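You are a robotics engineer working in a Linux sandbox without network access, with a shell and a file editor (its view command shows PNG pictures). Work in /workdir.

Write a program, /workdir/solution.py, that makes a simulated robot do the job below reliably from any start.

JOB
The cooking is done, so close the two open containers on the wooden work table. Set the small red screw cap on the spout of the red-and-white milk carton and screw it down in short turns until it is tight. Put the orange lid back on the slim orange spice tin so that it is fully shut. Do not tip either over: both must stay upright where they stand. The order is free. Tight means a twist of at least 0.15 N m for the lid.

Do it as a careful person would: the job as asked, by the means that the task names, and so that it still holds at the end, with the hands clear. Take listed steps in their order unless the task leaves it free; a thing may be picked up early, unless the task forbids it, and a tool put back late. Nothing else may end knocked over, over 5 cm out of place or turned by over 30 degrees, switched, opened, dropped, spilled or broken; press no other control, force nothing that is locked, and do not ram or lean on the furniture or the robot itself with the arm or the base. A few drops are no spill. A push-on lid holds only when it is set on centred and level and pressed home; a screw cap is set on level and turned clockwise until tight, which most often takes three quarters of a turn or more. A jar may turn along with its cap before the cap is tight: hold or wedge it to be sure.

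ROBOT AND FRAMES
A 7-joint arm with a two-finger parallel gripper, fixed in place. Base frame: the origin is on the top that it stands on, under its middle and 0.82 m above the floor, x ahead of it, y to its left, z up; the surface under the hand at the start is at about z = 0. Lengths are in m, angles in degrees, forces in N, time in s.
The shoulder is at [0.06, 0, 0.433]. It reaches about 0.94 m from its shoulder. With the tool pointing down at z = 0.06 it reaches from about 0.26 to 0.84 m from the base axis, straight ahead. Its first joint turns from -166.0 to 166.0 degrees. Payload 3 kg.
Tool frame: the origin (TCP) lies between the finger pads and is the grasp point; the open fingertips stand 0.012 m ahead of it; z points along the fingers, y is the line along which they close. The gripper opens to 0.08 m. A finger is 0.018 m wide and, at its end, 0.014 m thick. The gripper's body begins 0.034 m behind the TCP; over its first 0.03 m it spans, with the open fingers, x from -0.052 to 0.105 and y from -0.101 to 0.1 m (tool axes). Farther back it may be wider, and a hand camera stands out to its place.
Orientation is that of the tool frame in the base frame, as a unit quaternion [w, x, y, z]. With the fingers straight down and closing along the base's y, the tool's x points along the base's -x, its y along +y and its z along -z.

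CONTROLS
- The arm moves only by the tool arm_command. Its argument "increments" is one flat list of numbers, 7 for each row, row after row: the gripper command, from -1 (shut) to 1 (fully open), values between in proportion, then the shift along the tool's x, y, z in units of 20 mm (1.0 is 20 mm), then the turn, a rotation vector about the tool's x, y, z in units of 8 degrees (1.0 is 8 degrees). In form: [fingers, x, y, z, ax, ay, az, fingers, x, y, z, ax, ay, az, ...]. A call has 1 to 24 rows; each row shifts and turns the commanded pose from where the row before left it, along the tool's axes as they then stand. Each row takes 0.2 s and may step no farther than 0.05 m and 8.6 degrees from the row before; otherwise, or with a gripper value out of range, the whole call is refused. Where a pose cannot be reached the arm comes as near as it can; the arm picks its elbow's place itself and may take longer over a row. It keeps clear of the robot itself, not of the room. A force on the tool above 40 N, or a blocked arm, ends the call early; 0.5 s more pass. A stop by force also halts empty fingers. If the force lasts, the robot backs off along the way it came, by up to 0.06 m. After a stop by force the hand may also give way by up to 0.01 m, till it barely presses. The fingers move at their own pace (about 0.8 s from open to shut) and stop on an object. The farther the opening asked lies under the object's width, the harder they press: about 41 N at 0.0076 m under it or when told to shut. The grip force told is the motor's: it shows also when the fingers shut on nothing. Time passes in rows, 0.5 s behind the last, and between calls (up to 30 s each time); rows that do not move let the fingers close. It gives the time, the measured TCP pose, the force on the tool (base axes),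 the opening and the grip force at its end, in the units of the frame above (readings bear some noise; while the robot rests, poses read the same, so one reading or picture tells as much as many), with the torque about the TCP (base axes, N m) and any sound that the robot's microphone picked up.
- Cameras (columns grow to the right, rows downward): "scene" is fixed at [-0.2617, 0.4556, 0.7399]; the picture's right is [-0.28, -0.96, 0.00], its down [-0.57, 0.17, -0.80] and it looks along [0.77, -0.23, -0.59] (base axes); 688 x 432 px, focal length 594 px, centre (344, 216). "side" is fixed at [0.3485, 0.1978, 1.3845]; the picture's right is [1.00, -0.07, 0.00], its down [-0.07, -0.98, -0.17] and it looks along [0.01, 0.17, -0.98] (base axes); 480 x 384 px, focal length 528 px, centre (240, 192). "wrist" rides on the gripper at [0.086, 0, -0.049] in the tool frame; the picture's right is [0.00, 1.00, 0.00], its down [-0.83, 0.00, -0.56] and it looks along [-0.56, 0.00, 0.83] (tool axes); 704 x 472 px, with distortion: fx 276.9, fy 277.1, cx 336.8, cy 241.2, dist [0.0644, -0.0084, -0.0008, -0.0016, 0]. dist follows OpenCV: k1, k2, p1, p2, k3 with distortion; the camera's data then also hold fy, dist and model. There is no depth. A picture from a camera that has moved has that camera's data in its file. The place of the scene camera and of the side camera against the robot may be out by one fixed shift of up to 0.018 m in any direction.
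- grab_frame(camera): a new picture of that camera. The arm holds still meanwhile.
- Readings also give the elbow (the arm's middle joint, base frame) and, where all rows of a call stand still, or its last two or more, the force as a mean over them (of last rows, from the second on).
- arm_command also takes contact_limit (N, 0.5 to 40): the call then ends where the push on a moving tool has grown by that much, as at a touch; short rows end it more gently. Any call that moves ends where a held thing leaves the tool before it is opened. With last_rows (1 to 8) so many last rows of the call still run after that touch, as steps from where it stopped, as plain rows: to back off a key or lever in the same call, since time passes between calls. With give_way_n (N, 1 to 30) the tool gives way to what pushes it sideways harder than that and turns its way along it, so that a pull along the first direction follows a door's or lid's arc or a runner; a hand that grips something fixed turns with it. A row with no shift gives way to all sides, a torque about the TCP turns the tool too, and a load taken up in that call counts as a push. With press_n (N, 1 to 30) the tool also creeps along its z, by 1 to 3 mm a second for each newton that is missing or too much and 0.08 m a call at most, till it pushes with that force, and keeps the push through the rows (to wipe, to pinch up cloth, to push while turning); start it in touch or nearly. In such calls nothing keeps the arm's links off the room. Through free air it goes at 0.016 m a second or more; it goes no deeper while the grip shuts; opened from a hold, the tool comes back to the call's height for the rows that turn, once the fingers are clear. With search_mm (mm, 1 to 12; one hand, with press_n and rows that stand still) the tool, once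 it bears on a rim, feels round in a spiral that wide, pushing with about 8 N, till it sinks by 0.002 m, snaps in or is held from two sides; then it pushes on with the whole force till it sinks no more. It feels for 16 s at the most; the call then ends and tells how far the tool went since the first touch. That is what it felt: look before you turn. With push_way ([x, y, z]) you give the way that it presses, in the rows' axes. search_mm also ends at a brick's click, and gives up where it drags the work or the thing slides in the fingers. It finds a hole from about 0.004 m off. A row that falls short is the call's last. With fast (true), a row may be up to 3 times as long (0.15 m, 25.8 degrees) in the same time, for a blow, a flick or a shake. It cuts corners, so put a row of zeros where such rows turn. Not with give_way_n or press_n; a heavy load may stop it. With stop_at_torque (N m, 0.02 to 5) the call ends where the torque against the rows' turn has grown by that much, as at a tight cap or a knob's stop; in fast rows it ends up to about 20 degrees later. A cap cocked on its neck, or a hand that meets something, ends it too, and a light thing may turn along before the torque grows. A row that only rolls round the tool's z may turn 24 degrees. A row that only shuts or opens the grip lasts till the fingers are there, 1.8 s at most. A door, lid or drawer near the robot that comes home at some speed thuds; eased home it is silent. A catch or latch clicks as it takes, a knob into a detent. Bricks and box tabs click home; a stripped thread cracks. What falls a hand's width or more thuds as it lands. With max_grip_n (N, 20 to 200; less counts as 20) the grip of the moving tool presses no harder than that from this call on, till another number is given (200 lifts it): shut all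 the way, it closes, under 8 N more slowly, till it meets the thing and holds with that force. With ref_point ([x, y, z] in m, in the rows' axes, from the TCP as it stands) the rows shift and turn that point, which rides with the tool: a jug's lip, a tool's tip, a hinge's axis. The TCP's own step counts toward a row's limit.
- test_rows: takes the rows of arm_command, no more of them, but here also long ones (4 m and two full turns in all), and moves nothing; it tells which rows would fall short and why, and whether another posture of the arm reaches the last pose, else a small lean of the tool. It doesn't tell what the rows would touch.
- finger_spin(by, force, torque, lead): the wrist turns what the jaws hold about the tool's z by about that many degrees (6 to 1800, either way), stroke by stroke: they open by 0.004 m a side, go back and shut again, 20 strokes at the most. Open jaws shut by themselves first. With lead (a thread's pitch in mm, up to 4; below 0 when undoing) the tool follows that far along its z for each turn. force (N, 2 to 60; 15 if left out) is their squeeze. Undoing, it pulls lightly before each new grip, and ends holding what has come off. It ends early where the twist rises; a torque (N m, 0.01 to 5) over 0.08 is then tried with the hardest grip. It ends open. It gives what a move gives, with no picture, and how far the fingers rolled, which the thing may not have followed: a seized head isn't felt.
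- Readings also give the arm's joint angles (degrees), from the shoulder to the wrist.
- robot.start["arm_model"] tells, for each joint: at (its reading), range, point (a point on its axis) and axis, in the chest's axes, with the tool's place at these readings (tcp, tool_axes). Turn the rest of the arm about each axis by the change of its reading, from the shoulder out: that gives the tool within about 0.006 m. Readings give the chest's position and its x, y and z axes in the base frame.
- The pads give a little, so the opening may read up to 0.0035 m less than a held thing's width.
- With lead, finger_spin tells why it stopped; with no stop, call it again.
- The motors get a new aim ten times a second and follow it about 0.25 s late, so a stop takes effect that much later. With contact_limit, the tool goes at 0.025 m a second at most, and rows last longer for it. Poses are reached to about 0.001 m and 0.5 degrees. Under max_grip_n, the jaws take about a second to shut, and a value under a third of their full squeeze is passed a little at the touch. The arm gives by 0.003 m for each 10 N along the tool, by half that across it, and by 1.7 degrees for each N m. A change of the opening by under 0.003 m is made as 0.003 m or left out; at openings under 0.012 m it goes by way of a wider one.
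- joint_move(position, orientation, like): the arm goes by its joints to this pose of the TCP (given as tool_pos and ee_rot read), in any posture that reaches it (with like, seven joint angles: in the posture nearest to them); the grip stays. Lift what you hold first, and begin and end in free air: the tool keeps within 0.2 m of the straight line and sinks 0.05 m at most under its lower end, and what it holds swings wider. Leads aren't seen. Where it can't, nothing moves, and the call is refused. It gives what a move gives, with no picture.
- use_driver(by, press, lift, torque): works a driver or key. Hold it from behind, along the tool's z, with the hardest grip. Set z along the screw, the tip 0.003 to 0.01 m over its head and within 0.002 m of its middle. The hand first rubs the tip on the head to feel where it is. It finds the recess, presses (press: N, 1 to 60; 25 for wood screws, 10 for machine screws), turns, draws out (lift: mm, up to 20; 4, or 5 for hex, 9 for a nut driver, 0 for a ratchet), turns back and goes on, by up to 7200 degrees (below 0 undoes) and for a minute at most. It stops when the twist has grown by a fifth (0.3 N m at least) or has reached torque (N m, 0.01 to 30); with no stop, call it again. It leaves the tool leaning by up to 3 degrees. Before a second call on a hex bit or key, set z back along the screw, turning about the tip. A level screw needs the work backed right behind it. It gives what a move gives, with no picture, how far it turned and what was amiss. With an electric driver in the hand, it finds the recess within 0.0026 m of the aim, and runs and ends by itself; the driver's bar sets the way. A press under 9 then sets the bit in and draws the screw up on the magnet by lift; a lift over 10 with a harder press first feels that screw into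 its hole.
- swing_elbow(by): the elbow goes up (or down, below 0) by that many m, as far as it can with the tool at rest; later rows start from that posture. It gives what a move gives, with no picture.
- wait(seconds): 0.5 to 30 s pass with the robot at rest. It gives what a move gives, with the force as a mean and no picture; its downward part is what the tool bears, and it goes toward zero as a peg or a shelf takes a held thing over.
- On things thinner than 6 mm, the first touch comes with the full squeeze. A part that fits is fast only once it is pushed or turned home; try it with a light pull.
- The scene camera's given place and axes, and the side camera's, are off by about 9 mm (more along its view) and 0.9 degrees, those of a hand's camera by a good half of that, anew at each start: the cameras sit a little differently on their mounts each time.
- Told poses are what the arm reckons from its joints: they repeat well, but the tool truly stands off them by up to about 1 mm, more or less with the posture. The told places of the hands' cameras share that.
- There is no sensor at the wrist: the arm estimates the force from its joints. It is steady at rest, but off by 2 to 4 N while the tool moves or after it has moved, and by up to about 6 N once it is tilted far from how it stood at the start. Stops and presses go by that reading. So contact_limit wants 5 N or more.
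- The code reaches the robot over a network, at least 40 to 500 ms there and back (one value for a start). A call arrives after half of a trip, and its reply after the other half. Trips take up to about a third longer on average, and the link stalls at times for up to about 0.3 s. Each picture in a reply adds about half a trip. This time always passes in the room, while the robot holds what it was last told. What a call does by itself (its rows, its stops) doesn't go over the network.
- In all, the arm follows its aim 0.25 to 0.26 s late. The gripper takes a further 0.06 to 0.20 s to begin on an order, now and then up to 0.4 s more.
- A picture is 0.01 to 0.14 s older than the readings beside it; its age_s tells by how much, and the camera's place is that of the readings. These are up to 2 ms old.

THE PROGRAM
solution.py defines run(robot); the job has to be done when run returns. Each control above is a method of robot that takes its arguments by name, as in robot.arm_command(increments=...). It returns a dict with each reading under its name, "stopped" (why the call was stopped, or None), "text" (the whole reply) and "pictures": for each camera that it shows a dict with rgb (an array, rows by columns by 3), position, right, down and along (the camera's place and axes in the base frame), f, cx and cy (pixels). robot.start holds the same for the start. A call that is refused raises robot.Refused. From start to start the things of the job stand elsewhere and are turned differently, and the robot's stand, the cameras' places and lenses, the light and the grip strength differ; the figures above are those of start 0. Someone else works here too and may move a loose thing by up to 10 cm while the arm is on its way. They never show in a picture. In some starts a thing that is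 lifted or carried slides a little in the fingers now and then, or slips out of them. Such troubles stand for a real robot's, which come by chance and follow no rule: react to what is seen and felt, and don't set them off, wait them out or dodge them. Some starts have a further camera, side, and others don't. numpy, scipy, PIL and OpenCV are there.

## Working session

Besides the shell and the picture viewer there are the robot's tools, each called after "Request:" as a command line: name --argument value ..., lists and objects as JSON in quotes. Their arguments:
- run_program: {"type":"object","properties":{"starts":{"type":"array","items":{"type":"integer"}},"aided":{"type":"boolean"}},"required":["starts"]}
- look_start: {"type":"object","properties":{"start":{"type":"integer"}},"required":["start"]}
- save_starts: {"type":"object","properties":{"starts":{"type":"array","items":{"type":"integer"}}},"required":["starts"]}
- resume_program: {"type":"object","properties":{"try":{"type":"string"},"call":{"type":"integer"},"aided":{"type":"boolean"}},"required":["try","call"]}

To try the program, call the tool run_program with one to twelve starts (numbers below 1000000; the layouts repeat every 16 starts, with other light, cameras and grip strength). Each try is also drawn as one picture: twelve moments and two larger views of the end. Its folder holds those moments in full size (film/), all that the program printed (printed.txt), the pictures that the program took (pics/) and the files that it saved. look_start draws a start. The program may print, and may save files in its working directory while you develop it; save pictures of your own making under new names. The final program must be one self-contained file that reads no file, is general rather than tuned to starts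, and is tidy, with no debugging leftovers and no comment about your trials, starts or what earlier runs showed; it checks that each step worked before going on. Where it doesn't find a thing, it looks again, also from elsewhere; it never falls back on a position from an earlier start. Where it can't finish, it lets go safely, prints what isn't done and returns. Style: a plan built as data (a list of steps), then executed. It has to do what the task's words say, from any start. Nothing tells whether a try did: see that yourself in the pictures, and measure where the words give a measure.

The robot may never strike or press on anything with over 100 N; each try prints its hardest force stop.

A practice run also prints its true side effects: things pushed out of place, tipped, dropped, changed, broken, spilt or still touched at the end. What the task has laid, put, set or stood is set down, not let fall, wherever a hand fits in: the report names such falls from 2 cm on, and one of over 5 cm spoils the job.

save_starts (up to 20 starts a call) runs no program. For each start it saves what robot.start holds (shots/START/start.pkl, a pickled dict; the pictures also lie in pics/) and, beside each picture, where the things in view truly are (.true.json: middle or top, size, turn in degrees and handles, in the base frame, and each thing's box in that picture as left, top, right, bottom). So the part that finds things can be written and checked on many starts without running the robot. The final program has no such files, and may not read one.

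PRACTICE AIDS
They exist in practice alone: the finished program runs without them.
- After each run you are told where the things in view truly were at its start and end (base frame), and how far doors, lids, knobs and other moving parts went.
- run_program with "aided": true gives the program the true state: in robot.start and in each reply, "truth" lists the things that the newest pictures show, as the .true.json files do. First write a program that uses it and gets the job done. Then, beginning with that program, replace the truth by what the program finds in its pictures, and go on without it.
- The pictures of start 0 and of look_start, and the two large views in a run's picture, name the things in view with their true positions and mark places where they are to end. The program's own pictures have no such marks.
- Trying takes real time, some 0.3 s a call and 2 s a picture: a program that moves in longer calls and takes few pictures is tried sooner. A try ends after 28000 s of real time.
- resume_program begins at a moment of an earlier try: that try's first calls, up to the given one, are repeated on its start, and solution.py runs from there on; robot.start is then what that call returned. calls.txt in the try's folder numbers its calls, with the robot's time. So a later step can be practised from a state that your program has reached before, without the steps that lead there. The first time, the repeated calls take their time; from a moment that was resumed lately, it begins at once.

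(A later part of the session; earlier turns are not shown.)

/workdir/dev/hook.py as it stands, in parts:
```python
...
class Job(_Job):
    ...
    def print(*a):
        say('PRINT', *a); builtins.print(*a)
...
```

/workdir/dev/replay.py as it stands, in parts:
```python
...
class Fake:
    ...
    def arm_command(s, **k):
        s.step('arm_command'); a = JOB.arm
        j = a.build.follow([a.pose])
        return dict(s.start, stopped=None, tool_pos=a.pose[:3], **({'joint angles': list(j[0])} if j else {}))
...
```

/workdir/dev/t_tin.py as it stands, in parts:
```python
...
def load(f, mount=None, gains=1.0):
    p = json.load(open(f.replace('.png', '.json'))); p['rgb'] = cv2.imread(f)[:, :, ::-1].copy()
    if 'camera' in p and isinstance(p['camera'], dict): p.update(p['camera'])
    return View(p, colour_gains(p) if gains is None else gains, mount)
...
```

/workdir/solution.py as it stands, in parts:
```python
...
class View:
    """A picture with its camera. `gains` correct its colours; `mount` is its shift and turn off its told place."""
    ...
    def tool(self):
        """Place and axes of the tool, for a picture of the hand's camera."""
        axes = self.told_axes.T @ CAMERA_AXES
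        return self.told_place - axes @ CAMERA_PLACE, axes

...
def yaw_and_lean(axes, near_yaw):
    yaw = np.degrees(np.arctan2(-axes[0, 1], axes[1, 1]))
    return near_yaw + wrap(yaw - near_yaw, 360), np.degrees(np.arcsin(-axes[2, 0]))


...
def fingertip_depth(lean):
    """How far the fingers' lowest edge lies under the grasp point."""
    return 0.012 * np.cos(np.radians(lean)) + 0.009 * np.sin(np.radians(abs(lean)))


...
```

```bash
cd /workdir && sed -n 1000,1474p solution.py
```

```text
    def best_yaw(self, way_at, yaws, opening, besides):
        """The yaw at which a way (a list of poses) leaves most room for hand and arm; gives (room, yaw)."""
        handiest = np.mean(yaws) - 20
        choices = [(self.room_for_hand(way_at(yaw), opening, besides), 1e-5 * abs(yaw - handiest), yaw) for yaw in yaws]
        best_room, best_cost, best_yaw = 0.0, 0.0, handiest
        for room, cost, yaw in sorted(choices, key=lambda choice: choice[1] - choice[0]):
            if room - cost > best_room - best_cost:
                room = min(room, self.room_for_arm(way_at(yaw)))
            if room - cost > best_room - best_cost:
                best_room, best_cost, best_yaw = room, cost, yaw
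        return best_room, best_yaw

    def yaw_on_table(self, kind, hold, foot):
        return self.best_yaw(lambda yaw: [pose_for(hold, foot, yaw)], yaws_at(foot), wide_for(kind, hold[1]), (kind,))

    def yaw_at_container(self, kind, hold, sweep=0.0):
        """The best yaw with the part on its container, from which the hand can turn clockwise by `sweep`."""
        container = CLOSURES[kind].container
        seat = self.table.feet[container] + CLOSURES[kind].home * UP
        turns = np.arange(0, sweep + 1, 20)
        return self.best_yaw(lambda yaw: [pose_for(centred(hold), seat, yaw - by) for by in turns],
                             yaws_at(seat, sweep, 10.0 if sweep else 5.0), wide_for(kind), (kind, container))

    def yaw_for_carrying(self, kind, hold):
        """The best yaw for picking a part up; the room given is that both there and at its container."""
        room, yaw = self.yaw_on_table(kind, hold, self.table.feet[kind])
        return (min(room, self.yaw_at_container(kind, hold)[0]) if room >= LEAST_ROOM else room), yaw

    def yaw_for_turning_over(self, kind, foot):
        middle = foot + SHAPES[kind].radius * UP
        return self.best_yaw(lambda yaw: swing(middle, yaw, TIPS[0], 0.008, 5), yaws_at(foot, step=10.0),
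                             wide_for(kind), (kind,))

    def best_hold(self, kind, yaw_for):
        """The hold that is most upright and has most room by the measure of `yaw_for`; gives (merit, hold, yaw).

        In a tight place the hand may stand off centre: one finger then shoves the part to the middle.
        """
        slack, best = 0.036 - SHAPES[kind].radius, (0.0, None, None)
        for lean in LEANS:
            for off_centre in (0.0, slack, -slack):
                hold = grasp(kind, lean) + [0, off_centre, 0, 0]
                worth = (1 - 0.012 * abs(lean)) * (0.7 if off_centre else 1.0) / AMPLE_ROOM
                room, yaw = yaw_for(hold) if worth * AMPLE_ROOM > best[0] else (0.0, None)
                if room >= LEAST_ROOM and worth * room > best[0]:
                    best = (worth * room, hold, yaw)
        return best

    def best_place(self, kind, hold, yaw, room_at):
        """The nearest bare place that is roomier than a part's own by the measure of `room_at`, or None.

        Gives it with the yaw for setting the part down, and whether there is a clear way to it along the table.
        """
        foot = self.table.feet[kind]
        best_merit, best = room_at(foot), None
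        places = bare_places([views[0] for views in self.overhead.values()], foot)
        for place in sorted(places, key=lambda place: apart(place, foot)):
            cost = 0.02 * apart(place, foot)
            if AMPLE_ROOM - cost <= best_merit:
                break
            if self.table.room(place + ring(12, 0.03, 0.015), besides=(kind,)) < AMPLE_ROOM / 2:
                continue
            merit = room_at(place) - cost
            if merit > best_merit:
                way = line(pose_for(hold, foot, yaw), pose_for(centred(hold), place, yaw), 0.015)
                slides = apart(place, foot) < 0.17 and self.has_room(way, kind)
                room, last_yaw = (AMPLE_ROOM, yaw) if slides else self.yaw_on_table(kind, centred(hold), place)
                merit -= 0.004 * (not slides)
                if merit > best_merit and room >= 2 * LEAST_ROOM:
                    best_merit, best = merit, (place, last_yaw, slides)
        return best

    def choose_regrip(self, kind, sweeps):
        """The most upright hold on a part that is set on, with the yaws at which its turn begins and ends."""
        for lean in LEANS:
            hold = grasp(kind, lean, max(0.0015, 0.016 - fingertip_depth(lean)))
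            for sweep in sweeps:
                room, yaw = self.yaw_at_container(kind, hold, sweep)
                if room >= LEAST_ROOM:
                    return hold, yaw, yaw - sweep
        raise Trouble(f"there is no room for the hand on the {kind}")

    # ------------------------------------------------------------ handling

    def holds(self, kind):
        return self.arm.opening == 0 and abs(self.arm.reading["gripper_width"] - 2 * SHAPES[kind].radius) < 0.004

    def held_foot(self):
        return self.arm.seen[:3] + tool_axes(*self.arm.seen[3:]) @ self.hold[:3]

    def take(self, kind):
        width = self.arm.grip(0.0)
        if not self.holds(kind):
            self.lose(kind, self.arm.pose[:3])
            raise Trouble(f"the fingers shut to {width:.3f} m, not on the {kind}", Stage.LOOSE)

    def let_go(self, kind):
        self.arm.grip(wide_for(kind))
        self.hold = None

    def seize(self, kind, hold, yaw):
        """Come down on a part that lies on the table, following it by sight, and grip it."""
        arm, foot = self.arm, self.table.feet[kind]
        arm.opening = wide_for(kind, hold[1])
        self.hover_over(pose_for(hold, foot, yaw))
        for height in (0.12, 0.06, 0.022):
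            arm.go(raised(pose_for(hold, foot, yaw), height), 0.02)
            foot = self.measure_close(arm.look(), kind)
        arm.go(pose_for(hold, foot, yaw), 0.004, contact_limit=TOUCH + 2)
        self.measure_close(arm.look(), kind)
        self.take(kind)
        view = arm.look()
        place, axes = view.tool()
        self.hold = centred(np.r_[(foot - place) @ axes, arm.seen[4]])
        self.taken_from = self.held_foot() * [1, 1, 0], yaw

    def put_down(self, kind, foot, yaw, way_is_clear=False):
        """Set the part in the fingers on the table; by way of the travel height, unless the way along it is clear."""
        arm = self.arm
        if way_is_clear:
            arm.go(raised(arm.pose, 0.004))
            arm.go(pose_for(self.hold, foot + 0.004 * UP, yaw), 0.012)
        else:
            arm.travel(pose_for(self.hold, foot + 0.012 * UP, yaw))
        arm.lower(arm.pose[2] - pose_for(self.hold, foot, yaw)[2] + 0.012)
        if self.held_foot()[2] < -0.009:
            raise Trouble(f"there is no table under the {kind}")
        self.let_go(kind)
        self.stage[kind], self.table.feet[kind] = Stage.LOOSE, foot

    def move_part(self, kind, room_at):
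        """Move a part to where it has more room by the measure of `room_at`; False if there is no such place."""
        _, hold, yaw = self.best_hold(kind, lambda hold: self.yaw_on_table(kind, hold, self.table.feet[kind]))
        choice = None if hold is None else self.best_place(kind, hold, yaw, room_at)
        if choice:
            self.seize(kind, hold, yaw)
            self.stage[kind] = Stage.HELD
            self.put_down(kind, *choice)
        return bool(choice)

    def turn_over(self, kind, yaw):
        """Tip a part up on its edge, take it anew from the other side while it stands there, and tip it on over."""
        arm, shape = self.arm, SHAPES[kind]
        self.seize(kind, grasp(kind, TIPS[0][0]), yaw)
        middle = self.held_foot() + shape.height / 2 * UP
        on_edge, lifted = (middle * [1, 1, 0] + height * UP for height in (shape.radius, shape.radius + 0.005))
        arm.go_through(swing(lifted, yaw, TIPS[0], np.linalg.norm(middle - arm.seen[:3])))
        arm.lower(0.012)
        arm.grip(2 * shape.radius + 0.007)
        arm.go_through(swing(on_edge, yaw, (TIPS[0][1], TIPS[1][0]), 0.009))
        arm.grip(0.0)
        if self.holds(kind):
            arm.go_through(swing(lifted, yaw, TIPS[1], 0.009))
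            arm.lower(shape.radius)
        self.let_go(kind)

    def turn_upright(self, kind):
        """Find a part, and see that it lies open side down."""
        for _ in range(6):
            foot = self.survey(kind)
            if np.median([hollowness(view, kind, foot) for view in self.overhead[kind]]) < 0.08:
                return
            room, yaw = self.yaw_for_turning_over(kind, foot)
            if room < 0.7 * AMPLE_ROOM and self.move_part(kind, lambda at: self.yaw_for_turning_over(kind, at)[0]):
                continue
            if room < 2 * LEAST_ROOM:
                raise Trouble(f"there is no room to turn the {kind} over")
            self.turn_over(kind, yaw)
        raise Trouble(f"the {kind} does not come to lie right side up")

    def bring_into_open(self, kind):
        """Where its surroundings would force a slanted, shallow grip on a part, move it away from them."""
        merit, ideal, _ = self.best_hold(kind, lambda hold: self.yaw_at_container(kind, hold))
        if ideal is None:
            raise Trouble(f"there is no room for the hand at the {CLOSURES[kind].container}")
        if self.best_hold(kind, lambda hold: self.yaw_for_carrying(kind, hold))[0] < 0.85 * merit:
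            self.move_part(kind, lambda place: self.yaw_on_table(kind, ideal, place)[0])

    def pick_up(self, kind):
        _, hold, yaw = self.best_hold(kind, lambda hold: self.yaw_for_carrying(kind, hold))
        if hold is None:
            raise Trouble(f"there is no room for the hand at the {kind}")
        self.seize(kind, hold, yaw)
        self.stage[kind] = Stage.HELD
        del self.table.feet[kind]
        self.arm.go(at_height(self.arm.pose, TRAVEL), 0.02)
        self.follow_hold(self.arm.look(), kind)

    def follow_hold(self, view, kind):
        """See that the part is still square in the fingers, and how far it has slid down in them."""
        if not self.holds(kind):
            raise Trouble(f"the {kind} has slipped out")
        rise, agreement = rise_in_fingers(view, kind, self.hold)
        if any(rise_in_fingers(view, kind, self.hold, cant)[1] > max(agreement + 0.25, 0.65) for cant in (-11, 11)):
            raise Trouble(f"the {kind} sits askew in the fingers", Stage.LOOSE)
        if agreement > 0.45 and abs(rise) > 0.0015:
            self.hold = self.hold + np.r_[rise * tool_axes(0.0, self.hold[3])[2], 0.0]

    def hook_on(self, kind, rim, yaw):
        """Bring the part over a rim with one side low, draw that side up to the neck and level it."""
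        ahead = tool_axes(yaw, 0.0)[:, 0]
        ways = [[pose_for(self.hold, rim + ahead * np.sign(tilt) * shift + height * UP, yaw, tilt * share)
                 for shift, height, share in HOOK] for tilt in (CLOSURES[kind].tilt, -CLOSURES[kind].tilt)]
        way = min(ways, key=lambda way: (not self.arm.joints_at(*way), abs(way[0][4])))
        self.arm.settle(way[0])
        for pose in way[1:]:
            self.arm.go(pose, 0.001, 2.0)
        self.arm.look()

    def set_on(self, kind):
        arm, closure = self.arm, CLOSURES[kind]
        container, rim = closure.container, SHAPES[closure.container].height * UP
        foot = self.table.feet[container] if container in self.table.clutter else self.survey(container)
        room, yaw = self.yaw_at_container(kind, self.hold)
        if room < LEAST_ROOM:
            raise Trouble(f"there is no room for the hand at the {container}", Stage.LOOSE)
        self.hover_over(pose_for(self.hold, foot, yaw))
        for nudge in NUDGES:
            arm.go(pose_for(self.hold, foot + rim + 0.040 * UP, yaw), 0.015)
            view = arm.look()
            self.follow_hold(view, kind)
            foot = self.measure_close(view, container)
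            self.hook_on(kind, foot + rim + turn("z", yaw) @ nudge, yaw)
            view = arm.lower(self.held_foot()[2] - closure.set_on + 0.001)
            sunk = self.holds(kind) and self.held_foot()[2] < closure.set_on + 0.003
            if sunk and (kind == "lid" or self.height_on_container(view, kind) < closure.set_on + 0.0025):
                return
            arm.go(raised(arm.pose, 0.012), 0.004)
        raise Trouble(f"the {kind} does not go onto the {container}", Stage.LOOSE)

    def height_on_container(self, view, kind):
        """How high a part's underside is, taken to be centred on its container; inf if it does not show there."""
        closure = CLOSURES[kind]
        if kind == "cap":
            self.follow_flange(view)
        foot = self.table.feet[closure.container]
        guesses = (SHAPES[closure.container].height, closure.set_on, closure.home)
        height, agreement = measure_height(view, kind, foot, np.eye(3), guesses, closure.play, closure.edge_shows)
        core = view.project(foot + ring(24, 0.72 * SHAPES[kind].radius, height + closure.hides_rim))
        coloured = sample(colour_maps(view)[SHAPES[kind].colour], core[None]).mean()
        return height if agreement > closure.agreement and coloured > 0.25 else np.inf

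    def shows_below(self, kind, height):
        """Whether a part shows on its container below a height: from where the hand is, or else from higher up."""
        for _ in range(3):
            if self.height_on_container(self.arm.look(), kind) < height:
                return True
            self.arm.go(raised(self.arm.pose, 0.015), 0.006)
        return False

    def trace_slipped(self, kind):
        """After a slip: a part is first sought on its container if it was over it, else on the table."""
        place = self.arm.pose[:3]
        self.let_go(kind)
        self.lose(kind, place)
        over = apart(place, self.table.feet.get(CLOSURES[kind].container, UP)) < 0.02
        self.stage[kind] = Stage.SET_ON if over else Stage.LOOSE

    # ------------------------------------------------------------ closing

    def follow_flange(self, view):
        """Measure the carton by the flange under its cap; where that fits badly, it may have been drawn aside."""
        known = self.table.feet["carton"]
        fits = [measure_around(view, (FLANGE,), "pale", known)]
        if fits[0][1] < 0.55:
            fits += [measure_around(view, (FLANGE,), "pale", known + shift) for shift in ring(6, 0.009)]
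        good = [fit for fit in fits if fit[1] > (0.3 if apart(fit[0], known) < 0.005 else 0.55)]
        self.table.feet["carton"] = max(good, key=lambda fit: fit[1], default=(known,))[0]

    def follow_carton(self, view):
        """Follow the carton by its top, and by the held cap or its flange; gives its turn since the last look."""
        table = self.table
        if self.hold is None:
            self.follow_flange(view)
        else:
            table.feet["carton"] = self.held_foot() * [1, 1, 0]
        guesses = [table.heading + by for by in (0, -4, -8, -14, -20, -32, -44, -56, 20, 5)]
        heading, agreement = carton_heading(view, table.feet["carton"], guesses)
        if agreement < 0.25:
            raise Trouble("the carton's top is not where it was")
        change = wrap(heading - table.heading, 90.0)
        table.heading += change
        return change

    def regrip(self, kind, hold, yaw, way_is_clear=False):
        """Grip a part that is on its container, and give whether it was seen to sit squarely there.

        The hand comes by way of the travel height, unless the turn to the yaw is clear.
        """
        arm, closure = self.arm, CLOSURES[kind]

        def seat():
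            return pose_for(hold, self.table.feet[closure.container] + closure.home * UP, yaw)

        arm.opening = wide_for(kind)
        arm.go(raised(arm.pose, 0.017), 0.006)
        (arm.go if way_is_clear else arm.travel)(raised(seat(), 0.017))
        square = self.shows_below(kind, closure.set_on + 0.0025)
        if not square:
            arm.opening = wide_for(kind, 0.012)
            arm.go(seat(), 0.004, contact_limit=TOUCH + 2)
        arm.settle(seat())
        self.take(kind)
        self.hold = hold
        return square

    def set_square(self, kind):
        """A part that has left the fingers on its container may lie askew: pinch it to the middle from two sides.

        It is not lifted, as it may be jammed on the rim.
        """
        if self.hold is not None:
            return
        (hold, *yaws), sides_square = self.choose_regrip(kind, (80.0, 60.0, 40.0, 0.0)), 0
        for pinch in range(8):
            square = self.regrip(kind, hold, yaws[pinch % 2], way_is_clear=pinch > 0)
            sides_square = sides_square + 1 if square else 0
            self.let_go(kind)
            if sides_square == 2:
                return
        raise Trouble(f"the {kind} stays askew")

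    def twist(self, hold, yaws, short_steps):
        """Turn the gripped cap from one yaw to another, pressing the carton onto the table.

        Gives whether the stroke ended with the carton sliding round with the hand, which is then turned back.
        """
        arm, table, (yaw, last_yaw) = self.arm, self.table, yaws
        foot, lowest = table.feet["carton"], FLANGE[1] + 0.0015 + fingertip_depth(hold[3])
        step, along = SHORT_STEP if short_steps else LONG_STEP, 0
        self.follow_carton(arm.press(CAP_PRESS, pose_for(hold, foot, yaw)))
        while along < 3 and yaw - step > last_yaw - 1 and arm.seen[2] > lowest:
            yaw -= step
            followed = -self.follow_carton(arm.bear(CAP_PRESS, pose_for(hold, foot, yaw)))
            along = along + (arm.push() > CAP_PRESS - 3) if followed > 0.7 * step else 0
            step = SHORT_STEP if short_steps or followed > 0.15 * step else LONG_STEP
        self.follow_carton(arm.press(1.0, pose_for(hold, foot, yaw)))
        back = min(table.first_heading - table.heading, yaws[0] + 10 - yaw)
        if back > 5:        # unloaded, the carton turns back with the cap
            arm.go(at_height(pose_for(hold, foot, yaw + back), arm.pose[2]), angle=5.0)
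            table.heading += back
            self.follow_carton(arm.look())
        return along == 3

    def screw_down(self, kind):
        """Turn the cap in strokes. It is tight once the pressed carton has slid along in four of them.

        A carton that rocks slides early, so the later strokes begin anew from rest and go in short steps.
        """
        self.let_go(kind)
        (hold, *yaws), slides = self.choose_regrip(kind, STROKES), 0
        for stroke in range(18):
            if not self.regrip(kind, hold, yaws[0], way_is_clear=stroke > 0):
                raise Trouble("the cap sits askew", Stage.SET_ON)
            slides += self.twist(hold, yaws, short_steps=slides > 0)
            self.let_go(kind)
            if slides == 4:
                return
        raise Trouble("the cap does not get tight")

    def lid_is_fast(self):
        """Pull lightly, and see whether the tin comes along; it is set down again."""
        arm = self.arm
        before = arm.look()
        arm.go(raised(arm.pose, 0.007), 0.002)
        after = arm.look()
        arm.lower(after.tool()[0][2] - before.tool()[0][2])
        return rose_with_hand(before, after, self.table.feet["tin"])

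    def press_home(self, kind):
        """Press the lid down till it is heard to snap or is found fast; else try a little to each side."""
        arm = self.arm
        if self.hold is None:
            self.regrip(kind, *self.choose_regrip(kind, (0.0,))[:2])
        middle = arm.pose
        for nudge in NUDGES:
            pose = middle + np.r_[turn("z", middle[3]) @ nudge, 0.0, 0.0]
            arm.go(at_height(pose, arm.pose[2]), 0.002)
            arm.press(LID_PRESS, pose)
            arm.press(1.0, pose)
            if "snap" not in arm.heard and not self.holds(kind):
                raise Trouble("the lid has slipped out", Stage.SET_ON)
            if "snap" in arm.heard or self.lid_is_fast():
                self.let_go(kind)
                return
            arm.go(raised(arm.pose, 0.002))
        arm.go(at_height(middle, arm.pose[2]), 0.002)
        raise Trouble("the lid does not snap on", Stage.SET_ON)

    def check_closed(self, kind):
        self.arm.go(raised(self.arm.pose, 0.017), 0.006)
        if not self.shows_below(kind, CLOSURES[kind].home + 0.0013):
            raise Trouble(f"the {kind} stands too high", Stage.SET_ON)

    def withdraw(self, kind, back_to=None):
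        """Take the hand up and away. A part that is being carried stays in it, unless the work goes back further."""
        arm = self.arm
        arm.look()
        if self.stage[kind] == Stage.HELD and not self.holds(kind):
            self.trace_slipped(kind)
        elif back_to is not None:
            if self.stage[kind] == Stage.HELD:
                self.put_down(kind, *self.taken_from)
            self.stage[kind] = min(self.stage[kind], back_to)
        if self.stage[kind] != Stage.HELD and arm.opening == 0:
            self.let_go(kind)
        if arm.pose[2] < TRAVEL:
            arm.send(line(arm.pose, at_height(arm.pose, TRAVEL + 0.03), 0.02))


# ---------------------------------------------------------------- the plan

@dataclass(frozen=True)
class Step:
    part: str
    task: str
    action: Callable
    gives: Stage


PLAN = [
    Step("cap", "calibrate the hand's camera", Job.calibrate_camera, Stage.CAMERA_READY),
    Step("cap", "find the carton", Job.survey_container, Stage.LOOSE),
    Step("cap", "see that the cap lies right side up", Job.turn_upright, Stage.UPRIGHT),
    Step("cap", "bring the cap into the open", Job.bring_into_open, Stage.IN_THE_OPEN),
    Step("cap", "pick up the cap", Job.pick_up, Stage.HELD),
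    Step("cap", "set the cap on the spout", Job.set_on, Stage.SET_ON),
    Step("cap", "see that the cap sits squarely", Job.set_square, Stage.SQUARE),
    Step("cap", "screw the cap tight", Job.screw_down, Stage.HOME),
    Step("cap", "check the cap", Job.check_closed, Stage.CHECKED),
    Step("lid", "calibrate the hand's camera", Job.calibrate_camera, Stage.CAMERA_READY),
    Step("lid", "find the tin", Job.survey_container, Stage.LOOSE),
    Step("lid", "see that the lid lies right side up", Job.turn_upright, Stage.UPRIGHT),
    Step("lid", "bring the lid into the open", Job.bring_into_open, Stage.IN_THE_OPEN),
    Step("lid", "pick up the lid", Job.pick_up, Stage.HELD),
    Step("lid", "set the lid on the tin", Job.set_on, Stage.SET_ON),
    Step("lid", "see that the lid sits squarely", Job.set_square, Stage.SQUARE),
    Step("lid", "press the lid home", Job.press_home, Stage.HOME),
    Step("lid", "check the lid", Job.check_closed, Stage.CHECKED),
]
ATTEMPTS = 8


def work_on(job, part, troubles):
    """Do a part's remaining steps; after a trouble, gives the stage to go back to, or None to go on from there."""
    for step in PLAN:
        if step.part == part and job.stage[part] < step.gives:
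            try:
                step.action(job, part)
            except troubles as trouble:
                print(f"Could not {step.task}: {trouble}")
                return Stage.LOOSE if step.gives <= Stage.HELD else getattr(trouble, "back_to", None)
            job.stage[part] = step.gives
    return None


def clear_hand(job, part, back_to, troubles):
    for _ in range(3):
        try:
            job.withdraw(part, back_to)
            return
        except troubles as trouble:
            print(f"Could not take the hand away: {trouble}")


def run(robot):
    job, troubles = Job(robot), (Trouble, robot.Refused)
    for part in CLOSURES:
        for attempts_left in reversed(range(ATTEMPTS)):
            back_to = work_on(job, part, troubles)
            clear_hand(job, part, back_to if attempts_left else job.stage[part], troubles)
            if job.stage[part] == Stage.CHECKED:
                break
    undone = [step.task for step in PLAN if job.stage[step.part] < step.gives]
    print("Not done: " + "; ".join(undone) if undone else "Both containers are closed.")
```

```bash
cd /workdir && cat > /tmp/mont.py <<'E'
import sys,cv2,numpy as np,json
d=sys.argv[1]; out=sys.argv[2]; ids=sys.argv[3:]
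ims=[]
for i in ids:
    im=cv2.imread(f'{d}/pics/{i}_wrist.png')
    j=json.load(open(f'{d}/pics/{i}_wrist.json'))
    im=im[100:472,152:552]
    im=cv2.resize(im,None,fx=1,fy=1)
    cv2.putText(im,i,(5,20),0,0.7,(255,255,255),2)
    ims.append(im)
while len(ims)%4: ims.append(ims[0]*0)
cv2.imwrite(out,np.vstack([np.hstack(ims[k:k+4]) for k in range(0,len(ims),4)]))
E
python /tmp/mont.py runs/061_start554 /tmp/m1.png 030 037 042 044 046 052 053 059 060 062 072 073; cat runs/061_start554/pics/052_wrist.json; cat dev/sum.sh; cat build.sh; ls dev
```

```text
{"position": [0.4078, 0.3352, 0.0973], "right": [-0.9976, 0.0699, -0.0003], "down": [0.0689, 0.9846, 0.161], "along": [0.0115, 0.1606, -0.987], "f": 276.9, "cx": 336.8, "cy": 241.2, "fy": 277.1, "dist": [0.0644, -0.0084, -0.0008, -0.0016, 0], "model": "radial", "age_s": 0.032}#!/bin/bash
# sum.sh RUNPREFIX : short digest of each try
cd /workdir
for d in runs/$1*; do echo "== $d"; grep -E 'PRINT|TRUE|SLID|HEARD|Traceback|Error|calibrated|grasp|lowered|regrip|check|cpu|stopped' $d/dbg.txt | grep -v 'as much as was asked' | cut -c1-${2:-170}; done
#!/bin/bash
# build.sh dev | final
cd /workdir
if [ "$1" = final ]; then cat src/*.py | grep -v '#D$' > solution.py; else cat src/*.py dev/hook.py $2 > solution.py; fi
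python -c "import ast;ast.parse(open('solution.py').read())" && wc -l solution.py
base.py
base2.py
deaf.py
e1.py
e2.py
e3.py
e4.py
e5.py
e6.py
e7.py
e8.py
e9.py
handview.py
hook.py
lib.py
rep.py
replay.py
res.py
spoil.py
stats.py
sum.sh
t_15.py
t_15b.py
t_32.py
t_40.py
t_49.py
t_agree.py
t_bare.py
t_bare2.py
t_cap.py
t_cast.py
t_clut.py
t_col.py
t_dims.py
t_edge.py
t_edge2.py
t_edge3.py
t_fl.py
t_grasp.py
t_h2.py
t_head.py
t_hold.py
t_hollow.py
t_ik.py
t_ik2.py
t_kin.py
t_lay.py
t_lidfit.py
t_ov.py
t_place.py
t_rel.py
t_ring.py
t_roll.py
t_room.py
t_settle.py
t_spot.py
t_stereo.py
t_tin.py
t_top.py
t_wb.py
t_wb2.py
t_wood.py
x_corner.py
x_drop.py
x_drop2.py
x_drop3.py
x_flip.py
x_lean.py
x_post.py
x_seat.py
x_torque.py
x_torque2.py
```

View /tmp/m1.png

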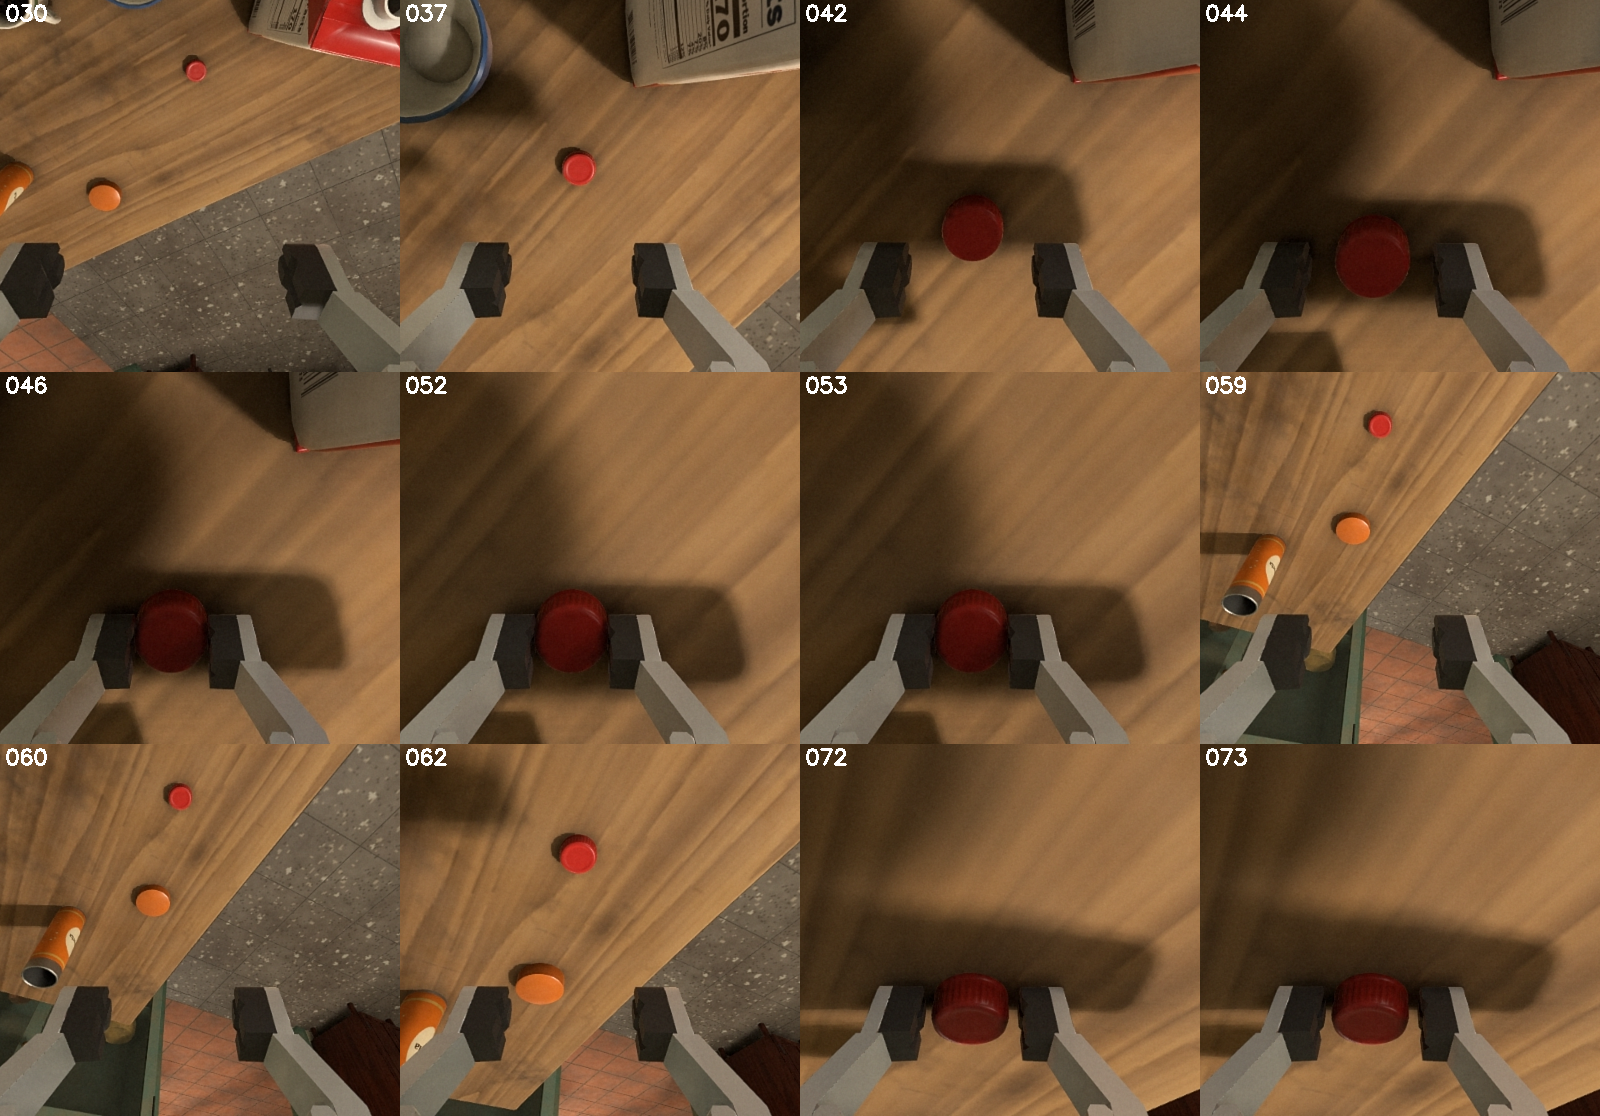

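```bash
cd /workdir && cat > /tmp/poses.py <<'E'
import sys,json,glob,os,numpy as np
sys.path.insert(0,'/workdir')
import importlib.util
spec=importlib.util.spec_from_file_location('s','/workdir/runs/061_start554/solution.py'); S=importlib.util.module_from_spec(spec); spec.loader.exec_module(S)
d=sys.argv[1]; lo,hi=int(sys.argv[2]),int(sys.argv[3])
for f in sorted(glob.glob(d+'/pics/*_wrist.json')):
    n=int(os.path.basename(f).split('_')[0])
    if lo<=n<=hi:
        j=json.load(open(f)); j['rgb']=np.zeros((2,2,3))
        v=S.View(j); p,a=v.tool(); y,l=S.yaw_and_lean(a,0)
        print(n,np.round(p,4),round(y,1),round(l,1),'tip z',round(p[2]-S.fingertip_depth(l),4),'roll',round(np.degrees(np.arcsin(a[2,1])),2))
E
python /tmp/poses.py runs/061_start554 37 260; cat dev/hook.py
```

```text
37 [0.4118 0.3025 0.1365] 86.0 -25.0 tip z 0.1218 roll 0.09
39 [0.4111 0.302  0.0763] 86.0 -25.0 tip z 0.0616 roll 0.11
42 [0.4111 0.3012 0.0379] 86.0 -25.0 tip z 0.0232 roll 0.07
44 [0.4116 0.3013 0.0165] 86.0 -25.0 tip z 0.0018 roll 0.03
46 [0.4116 0.3012 0.0165] 86.0 -25.0 tip z 0.0018 roll 0.01
52 [0.4118 0.3924 0.0166] 86.0 -25.0 tip z 0.0019 roll -0.02
53 [0.4118 0.3924 0.0166] 86.0 -25.0 tip z 0.0019 roll -0.01
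59 [0.4113 0.3874 0.2697] 73.5 -0.2 tip z 0.2577 roll 0.26
60 [0.4113 0.3874 0.2697] 73.5 -0.3 tip z 0.2577 roll 0.26
62 [0.4111 0.387  0.1339] 73.5 -0.3 tip z 0.1218 roll 0.23
65 [0.4114 0.3888 0.0737] 73.5 -0.3 tip z 0.0616 roll 0.24
67 [0.4114 0.3892 0.0358] 73.5 -0.3 tip z 0.0238 roll 0.22
69 [0.4116 0.3892 0.0141] 73.5 -0.2 tip z 0.0021 roll 0.1
72 [0.4123 0.3893 0.0138] 73.5 -0.1 tip z 0.0018 roll -0.13
73 [0.4123 0.3893 0.0139] 73.5 -0.1 tip z 0.0019 roll -0.14
79 [0.3486 0.3298 0.4199] 43.4 -10.2 tip z 0.4065 roll -0.12
80 [0.3486 0.3298 0.4199] 43.4 -10.2 tip z 0.4065 roll -0.12
84 [0.4134 0.4172 0.3   ] 43.3 -10.1 tip z 0.2866 roll 0.11
85 [0.4135 0.4172 0.3   ] 43.4 -10.1 tip z 0.2866 roll 0.1
87 [0.441  0.3882 0.2999] 43.3 -10.1 tip z 0.2865 roll 0.11
89 [0.4118 0.3606 0.3002] 43.3 -10.1 tip z 0.2868 roll 0.12
93 [0.4141 0.3924 0.2698] 78.3 -20.1 tip z 0.2554 roll 0.23
94 [0.4141 0.3925 0.2698] 78.3 -20.1 tip z 0.2554 roll 0.23
96 [0.4138 0.3934 0.136 ] 78.3 -20.1 tip z 0.1216 roll 0.22
99 [0.4134 0.3931 0.0757] 78.3 -20.2 tip z 0.0613 roll 0.23
101 [0.4128 0.3928 0.0376] 78.3 -20.1 tip z 0.0232 roll 0.21
103 [0.4133 0.3933 0.0164] 78.3 -20.1 tip z 0.002 roll 0.21
105 [0.4133 0.3932 0.0165] 78.3 -20.1 tip z 0.0021 roll 0.21
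110 [0.4366 0.4492 0.0166] 78.3 -20.1 tip z 0.0022 roll 0.2
111 [0.4366 0.4492 0.0166] 78.3 -20.1 tip z 0.0022 roll 0.2
117 [0.4355 0.445  0.2702] 60.6 -0.0 tip z 0.2582 roll 0.18
118 [0.4355 0.445  0.2702] 60.6 -0.0 tip z 0.2582 roll 0.17
120 [0.4358 0.4449 0.1332] 60.6 -0.0 tip z 0.1212 roll 0.14
123 [0.436  0.4465 0.0733] 60.6 -0.1 tip z 0.0613 roll 0.16
125 [0.4361 0.4461 0.0352] 60.6 -0.0 tip z 0.0232 roll 0.14
127 [0.4363 0.4464 0.0141] 60.6 0.0 tip z 0.0021 roll 0.01
129 [0.4362 0.4466 0.0141] 60.6 -0.1 tip z 0.0021 roll -0.12
130 [0.4364 0.4469 0.0141] 60.6 -0.0 tip z 0.0021 roll -0.1
136 [0.335  0.3432 0.4201] 45.8 -9.8 tip z 0.4068 roll -0.13
137 [0.335  0.3431 0.4201] 45.8 -9.8 tip z 0.4068 roll -0.12
139 [0.4369 0.4739 0.2998] 45.8 -10.2 tip z 0.2864 roll -0.19
141 [0.4652 0.4457 0.2998] 45.8 -10.2 tip z 0.2864 roll -0.16
144 [0.4375 0.4172 0.3   ] 45.8 -10.1 tip z 0.2866 roll -0.18
147 [0.4378 0.4466 0.2705] 75.6 -0.1 tip z 0.2585 roll -0.18
148 [0.4378 0.4466 0.2705] 75.6 -0.1 tip z 0.2585 roll -0.19
150 [0.4371 0.447  0.1334] 75.7 -0.1 tip z 0.1214 roll -0.2
153 [0.4371 0.4475 0.0733] 75.7 -0.1 tip z 0.0613 roll -0.18
155 [0.436  0.4473 0.0357] 75.7 -0.1 tip z 0.0236 roll -0.21
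157 [0.4372 0.4477 0.0142] 75.7 -0.0 tip z 0.0022 roll -0.16
159 [0.4368 0.4477 0.0142] 75.6 0.1 tip z 0.0022 roll -0.16
162 [0.4363 0.4469 0.2693] 75.6 0.0 tip z 0.2573 roll -0.12
163 [0.4363 0.4469 0.2692] 75.6 0.0 tip z 0.2572 roll -0.13
168 [0.3351 0.3439 0.42  ] 45.9 -9.8 tip z 0.4067 roll -0.22
169 [0.3351 0.3439 0.4201] 45.9 -9.8 tip z 0.4068 roll -0.21
172 [0.4369 0.4757 0.3   ] 45.9 -10.1 tip z 0.2867 roll 0.15
174 [0.4369 0.4757 0.3   ] 45.9 -10.1 tip z 0.2867 roll 0.14
176 [0.4651 0.4474 0.2999] 45.5 -10.0 tip z 0.2866 roll 0.09
178 [0.4374 0.4188 0.3001] 45.5 -10.0 tip z 0.2867 roll 0.1
181 [0.4369 0.4482 0.2701] 75.6 -0.1 tip z 0.2581 roll 0.15
182 [0.437  0.4482 0.2701] 75.6 -0.1 tip z 0.2581 roll 0.15
185 [0.4371 0.4479 0.1339] 75.7 -0.1 tip z 0.1219 roll 0.12
187 [0.4357 0.4486 0.0736] 75.7 -0.2 tip z 0.0615 roll 0.09
189 [0.4362 0.4487 0.0356] 75.7 -0.1 tip z 0.0236 roll 0.08
191 [0.4361 0.4487 0.0143] 75.7 -0.1 tip z 0.0023 roll -0.04
193 [0.4362 0.4491 0.0142] 75.7 -0.1 tip z 0.0022 roll -0.11
194 [0.4363 0.4491 0.0142] 75.7 -0.1 tip z 0.0022 roll -0.1
197 [0.435  0.4491 0.2706] 75.7 -0.1 tip z 0.2586 roll -0.07
200 [0.3333 0.2035 0.2699] 61.3 -0.3 tip z 0.2579 roll 0.16
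201 [0.3332 0.2034 0.2698] 61.3 -0.3 tip z 0.2578 roll 0.16
203 [0.3333 0.2037 0.2523] 61.3 -0.3 tip z 0.2403 roll 0.18
205 [0.3357 0.2069 0.2178] 61.3 -9.9 tip z 0.2044 roll 0.08
210 [0.3334 0.2018 0.2106] 61.3 0.1 tip z 0.1986 roll -0.05
212 [0.3337 0.2017 0.2069] 61.4 0.1 tip z 0.1949 roll -0.06
213 [0.3338 0.2017 0.2069] 61.4 0.1 tip z 0.1949 roll -0.08
219 [0.3336 0.2016 0.2701] 106.0 -0.0 tip z 0.2581 roll -0.1
222 [0.333  0.2014 0.2241] 106.0 -0.0 tip z 0.2121 roll -0.13
224 [0.3334 0.2014 0.2077] 106.0 -0.1 tip z 0.1957 roll -0.14
227 [0.3337 0.2016 0.2076] 106.0 -0.1 tip z 0.1956 roll -0.09
229 [0.3336 0.2017 0.2075] 106.0 -0.1 tip z 0.1955 roll 0.06
231 [0.3341 0.2018 0.2076] 106.0 -0.0 tip z 0.1956 roll -0.14
233 [0.3338 0.2016 0.2074] 106.0 -0.0 tip z 0.1954 roll -0.43
236 [0.3343 0.2024 0.2075] 106.0 -0.0 tip z 0.1955 roll -0.41
238 [0.3338 0.2017 0.207 ] 86.4 0.3 tip z 0.195 roll -0.37
240 [0.3336 0.2019 0.2067] 66.2 0.1 tip z 0.1947 roll -0.23
242 [0.3336 0.2018 0.2063] 46.4 0.4 tip z 0.1942 roll -0.13
244 [0.3336 0.2022 0.206 ] 26.3 0.4 tip z 0.1939 roll -0.12
246 [0.3338 0.2021 0.2057] 6.1 0.3 tip z 0.1937 roll 0.24
249 [0.3335 0.2022 0.2055] 6.2 0.1 tip z 0.1935 roll 0.44
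251 [0.3337 0.2022 0.2055] 6.1 -0.0 tip z 0.1935 roll 0.19
253 [0.3336 0.2017 0.2055] 6.1 -0.1 tip z 0.1935 roll 0.14
257 [0.3328 0.2009 0.2226] 106.2 -0.1 tip z 0.2106 roll 0.25
259 [0.3336 0.2017 0.2075] 106.2 -0.1 tip z 0.1955 roll 0.23


# ---- development only
import pickle, time, traceback
np.set_printoptions(precision=4, suppress=True, linewidth=200)
TRUTH = {}
NAMES = {'carton': 'milk carton', 'tin': 'cinnamon tin', 'cap': 'lid', 'lid': 'cinnamon tin lid'}
LOG = []
LINES = []
def say(*a):
    LINES.append('[%d] ' % len(LOG) + ' '.join(str(x) for x in a))
def err(kind, foot):
    t = TRUTH.get(NAMES[kind])
    return '' if t is None else 'err %s' % np.round((np.array(foot[:2]) - t['centre'][:2]) * 1000, 1)
def near_truth(kind, foot):
    t = TRUTH.get(NAMES[kind])
    return t is not None and apart(foot, t['centre']) < 0.02
def true_hold(kind, view):
    t = TRUTH.get(NAMES[kind])
    if t is None: return ''
    p, R = view.tool()
    return 'true mid %s tilt %s' % (np.round((np.array(t['centre']) - p) @ R * 1000, 1), t.get('tilt'))
def seat_error(kind):
    t, c = TRUTH.get(NAMES[kind]), TRUTH.get(NAMES[CLOSURES[kind].container])
    if t is None or c is None: return ''
    return 'part %s tilt %s cont %s yaw %s tilt %s rel %s' % (t['centre'], t.get('tilt'), c['centre'][:2], c['yaw'], c.get('tilt'), (t['yaw'] - c['yaw'] + 180) % 360 - 180)
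WATCH = {}
def watch(rep):
    for t in rep.get('truth', []) or []:
        key = t['name']
        if key not in NAMES.values() and ('almond' in key or 'centre' not in t): continue
        if 'centre' not in t: continue
        c = np.array(t['centre']); held = False
        if 'tool_pos' in rep and key in ('lid', 'cinnamon tin lid'):
            q = rep['ee_rot']; R = Rotation.from_quat([q[1], q[2], q[3], q[0]]).as_matrix()
            rel = (c - rep['tool_pos']) @ R
            held = np.linalg.norm(rel) < 0.03 and rep['gripper_force'] > 10
            if held:
                now = np.r_[rel * 1000, wrap(t['yaw'] - yaw_and_lean(R, 0)[0], 360), t['tilt'], yaw_and_lean(R, 0)[1]]
                old = WATCH.get(key + 'h')
                if old is not None and c[2] > 0.02 and (np.abs(now - old)[:3].max() > 2.2 or abs(wrap(now[3] - old[3], 360)) > 5): say('   TRUE SLIDE', key, old.round(1), '->', now.round(1), 'z', c[2])
                WATCH[key + 'h'] = now; WATCH[key] = c; continue
            WATCH.pop(key + 'h', None)
        elif key in ('lid', 'cinnamon tin lid') and key + 'h' in WATCH: continue
        if key in WATCH and np.linalg.norm(WATCH[key] - c) > 0.008 and key in (*NAMES.values(), 'glazed bowl', 'green-banded coffee cup', 'chocolate box', 'noodle box'): say('   TRUE MOVE', key, WATCH[key], '->', c, 'tilt', t.get('tilt'))
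        WATCH[key] = c
class Tap:
    def __init__(s, robot):
        s._r = robot; s.start = robot.start; s.Refused = robot.Refused; s._note(robot.start)
    def _note(s, rep):
        for t in rep.get('truth', []) or []: TRUTH[t['name']] = t
    def __getattr__(s, name):
        def call(**k):
            rep = getattr(s._r, name)(**k); s._note(rep)
            slim = {a: b for a, b in rep.items() if a != 'pictures'}
            slim['pictures'] = {c: {a: b for a, b in p.items() if a != 'rgb'} for c, p in rep.get('pictures', {}).items()}
            LOG.append((name, k, slim))
            if rep.get('heard'): say('   HEARD', rep['heard'])
            watch(rep)
            return rep
        return call
_run, _Job = run, Job
JOBS = []
class Job(_Job):
    def __init__(s, robot):
        _Job.__init__(s, robot); JOBS.append(s)
def run(robot):
    import builtins
    global print
    def print(*a):
        say('PRINT', *a); builtins.print(*a)
    t0 = time.process_time()
    try:
        _run(Tap(robot))
    except Exception:
        say(traceback.format_exc()); builtins.print(traceback.format_exc())
    finally:
        say('cpu', time.process_time() - t0)
        open('dbg.txt', 'w').write('\n'.join(LINES) + '\n')
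        j = JOBS[-1] if JOBS else None
        pickle.dump(dict(log=LOG, mount=j and j.arm.mount, gains=j and j.arm.gains, clutter=j and j.table.clutter, feet=j and j.table.feet), open('log.pkl', 'wb'))
```

```bash
cd /workdir && cat > solution.py <<'E'
import numpy as np
def run(robot):
    print({k:v for k,v in robot.start.items() if k in ('tool_pos','gripper_width','wrist_force','stopped','text')})
    for t in robot.start.get('truth',[]):
        if 'lid' in t['name']: print(t)
    r=robot.arm_command(increments=[-1,0,0,0,0,0,0],max_grip_n=200)
    print(r['text'])
    r=robot.arm_command(increments=[0.12,0,0,0,0,0,0],max_grip_n=200)
    print(r['text'])
    r=robot.arm_command(increments=[0.12,0,0,0.02,0,0,0]*12,contact_limit=6)
    print(r['text'])
    r=robot.wait(seconds=1)
    print(r['text'])
E
```

```text
(no output)
```

Request:
resume_program --try "061_start554" --call 59 --aided true

```text
start 554: the program ran to its end; ended at 91 s after 4 calls; force stops 1, the hardest at 40 N; side effects: none; picture: runs/062_start554/film.png
truly, at the start (base frame, m): milk carton middle [0.334, 0.202, 0.099], turned 4.0 degrees; cinnamon tin middle [0.615, 0.515, 0.054], turned -111.0 degrees; coffee mill wheel middle [0.669, -0.047, 0.183], turned to 0.0 degrees (shut 0.0, open 360.0); almond cracker lever middle [0.563, -0.309, 0.231], turned to -0.0 degrees (shut 0.0, open 80.0); unshelled almond middle [0.453, 0.069, 0.015], turned -135.0 degrees; unshelled almond middle [0.416, 0.034, 0.015], turned -131.0 degrees; unshelled almond middle [0.384, -0.001, 0.015], turned -143.0 degrees; unshelled almond middle [0.393, 0.059, 0.015], turned -145.0 degrees; unshelled almond middle [0.425, 0.095, 0.015], turned -137.0 degrees; unshelled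 almond middle [0.36, 0.026, 0.015], turned -143.0 degrees; almond basket middle [0.392, 0.06, 0.015], turned -135.0 degrees; unshelled almond middle [0.401, 0.117, 0.015], turned -131.0 degrees; unshelled almond middle [0.367, 0.083, 0.015], turned -131.0 degrees; unshelled almond middle [0.335, 0.052, 0.015], turned -126.0 degrees; glazed bowl middle [0.506, 0.202, 0.025], turned -42.0 degrees; small clay dish middle [0.262, -0.035, 0.015], turned 135.0 degrees
truly, at the end (base frame, m): milk carton middle [0.334, 0.202, 0.099], turned 4.0 degrees; cinnamon tin middle [0.615, 0.515, 0.054], turned -111.0 degrees; lid middle [0.411, 0.388, 0.006], turned 135.0 degrees; cinnamon tin lid middle [0.488, 0.516, 0.007], turned 135.0 degrees; left table drawer middle [0.499, 0.398, -0.13], slid to 0.0 (shut 0.0, open 0.328); glazed bowl middle [0.506, 0.202, 0.025], turned -42.0 degrees; green-banded coffee cup middle [0.609, 0.275, 0.029], turned 165.0 degrees; unshelled almond middle [0.401, 0.117, 0.015], turned -131.0 degrees; unshelled almond middle [0.425, 0.095, 0.015], turned -137.0 degrees; unshelled almond middle [0.367, 0.083, 0.015], turned -131.0 degrees; chocolate box middle [0.725, 0.421, 0.05], turned -127.0 degrees; unshelled almond middle [0.453, 0.069, 0.015], turned -135.0 degrees; almond basket middle [0.392, 0.06, 0.015], turned -135.0 degrees; unshelled almond middle [0.393, 0.059, 0.015], turned -145.0 degrees; unshelled almond middle [0.335, 0.052, 0.015], turned -126.0 degrees; unshelled almond middle [0.416, 0.034, 0.015], turned -131.0 degrees
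truly, parts that move: coffee mill wheel turns from 0 (shut) to 360 (open) degrees: 0 at the start, 0 to 0 on the way, 0 at the end; almond cracker lever turns from 0 (shut) to 80 (open) degrees: -0 at the start, -0 to -0 on the way, -0 at the end; left table drawer slides from 0 (shut) to 328 (open) mm: 0 at the start, 0 to 0 on the way, 0 at the end
ripper_width': 0.0451}
{'name': 'lid', 'centre': [0.411, 0.389, 0.006], 'size': [0.027, 0.027, 0.011], 'yaw': 135.0, 'tilt': 0, 'foot_top_z': [0.0, 0.011]}
{'name': 'cinnamon tin lid', 'centre': [0.488, 0.516, 0.007], 'size': [0.05, 0.05, 0.014], 'yaw': 135.0, 'tilt': 0, 'foot_top_z': [0.0, 0.014]}
t: 85.7
tool_pos: [0.4108, 0.3887, 0.0137]
ee_rot: [0.0, -0.598, 0.802, -0.002]
wrist_force: [0.8, -0.1, 0.2]
mean force: [0.49, -1.72, 5.5]
torque: [0.01, 0.09, -0.03]
gripper_width: 0.0262
gripper_force: 28.5
joint angles: [48.1, 47.6, -0.2, 122.5, -0.7, 10.0, -24.8]
elbow: [0.2532, 0.215, 0.585]
joints allow a turn about the tool's z of: [190.0, -230.0]
chest position: [-0.0, 0.0001, 0.4331]
chest axes: [[1.0, 0.0, 0.0], [0.0, 1.0, 0.0], [0.0, 0.0, 1.0]]
stops so far: 1, the hardest at 40 N
stopped in row 1: the force on the tool passed its limit at 40 N (the readings are from after the stop); the commanded pose is now the measured one
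t: 86.9
tool_pos: [0.4111, 0.3896, 0.0137]
ee_rot: [0.0, -0.598, 0.802, -0.002]
wrist_force: [0.6, -0.6, 0.2]
mean force: [0.86, -0.57, 0.26]
torque: [0.11, -0.01, -0.03]
gripper_width: 0.0444
gripper_force: 0.1
joint angles: [48.1, 47.7, -0.2, 122.4, -0.7, 10.1, -24.7]
elbow: [0.2532, 0.215, 0.585]
joints allow a turn about the tool's z of: [190.0, -230.0]
chest position: [-0.0, 0.0001, 0.4331]
chest axes: [[1.0, 0.0, 0.0], [0.0, 1.0, 0.0], [0.0, 0.0, 1.0]]
stops so far: 1, the hardest at 40 N
t: 88.8
tool_pos: [0.4111, 0.3895, 0.0137]
ee_rot: [0.0, -0.598, 0.802, -0.002]
wrist_force: [1.6, -1.1, 0.4]
torque: [0.14, 0.11, 0.01]
gripper_width: 0.0444
gripper_force: 0.0
joint angles: [48.1, 47.7, -0.2, 122.4, -0.7, 10.1, -24.7]
elbow: [0.2532, 0.215, 0.585]
joints allow a turn about the tool's z of: [190.0, -230.0]
chest position: [-0.0, 0.0001, 0.4331]
chest axes: [[1.0, 0.0, 0.0], [0.0, 1.0, 0.0], [0.0, 0.0, 1.0]]
stops so far: 1, the hardest at 40 N
stopped in row 6: the force on the tool changed by as much as was asked; the commanded pose now lies on the row's line, as far along as the tool got
t: 90.5
tool_pos: [0.4111, 0.3896, 0.0137]
ee_rot: [0.0, -0.598, 0.802, -0.002]
wrist_force: [1.5, -1.1, 0.3]
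mean force: [1.47, -1.05, 0.19]
torque: [0.14, 0.1, 0.01]
gripper_width: 0.0444
gripper_force: 0.2
joint angles: [48.1, 47.7, -0.2, 122.4, -0.7, 10.1, -24.7]
elbow: [0.2532, 0.215, 0.585]
chest position: [-0.0, 0.0001, 0.4331]
chest axes: [[1.0, 0.0, 0.0], [0.0, 1.0, 0.0], [0.0, 0.0, 1.0]]
stops so far: 1, the hardest at 40 N
```

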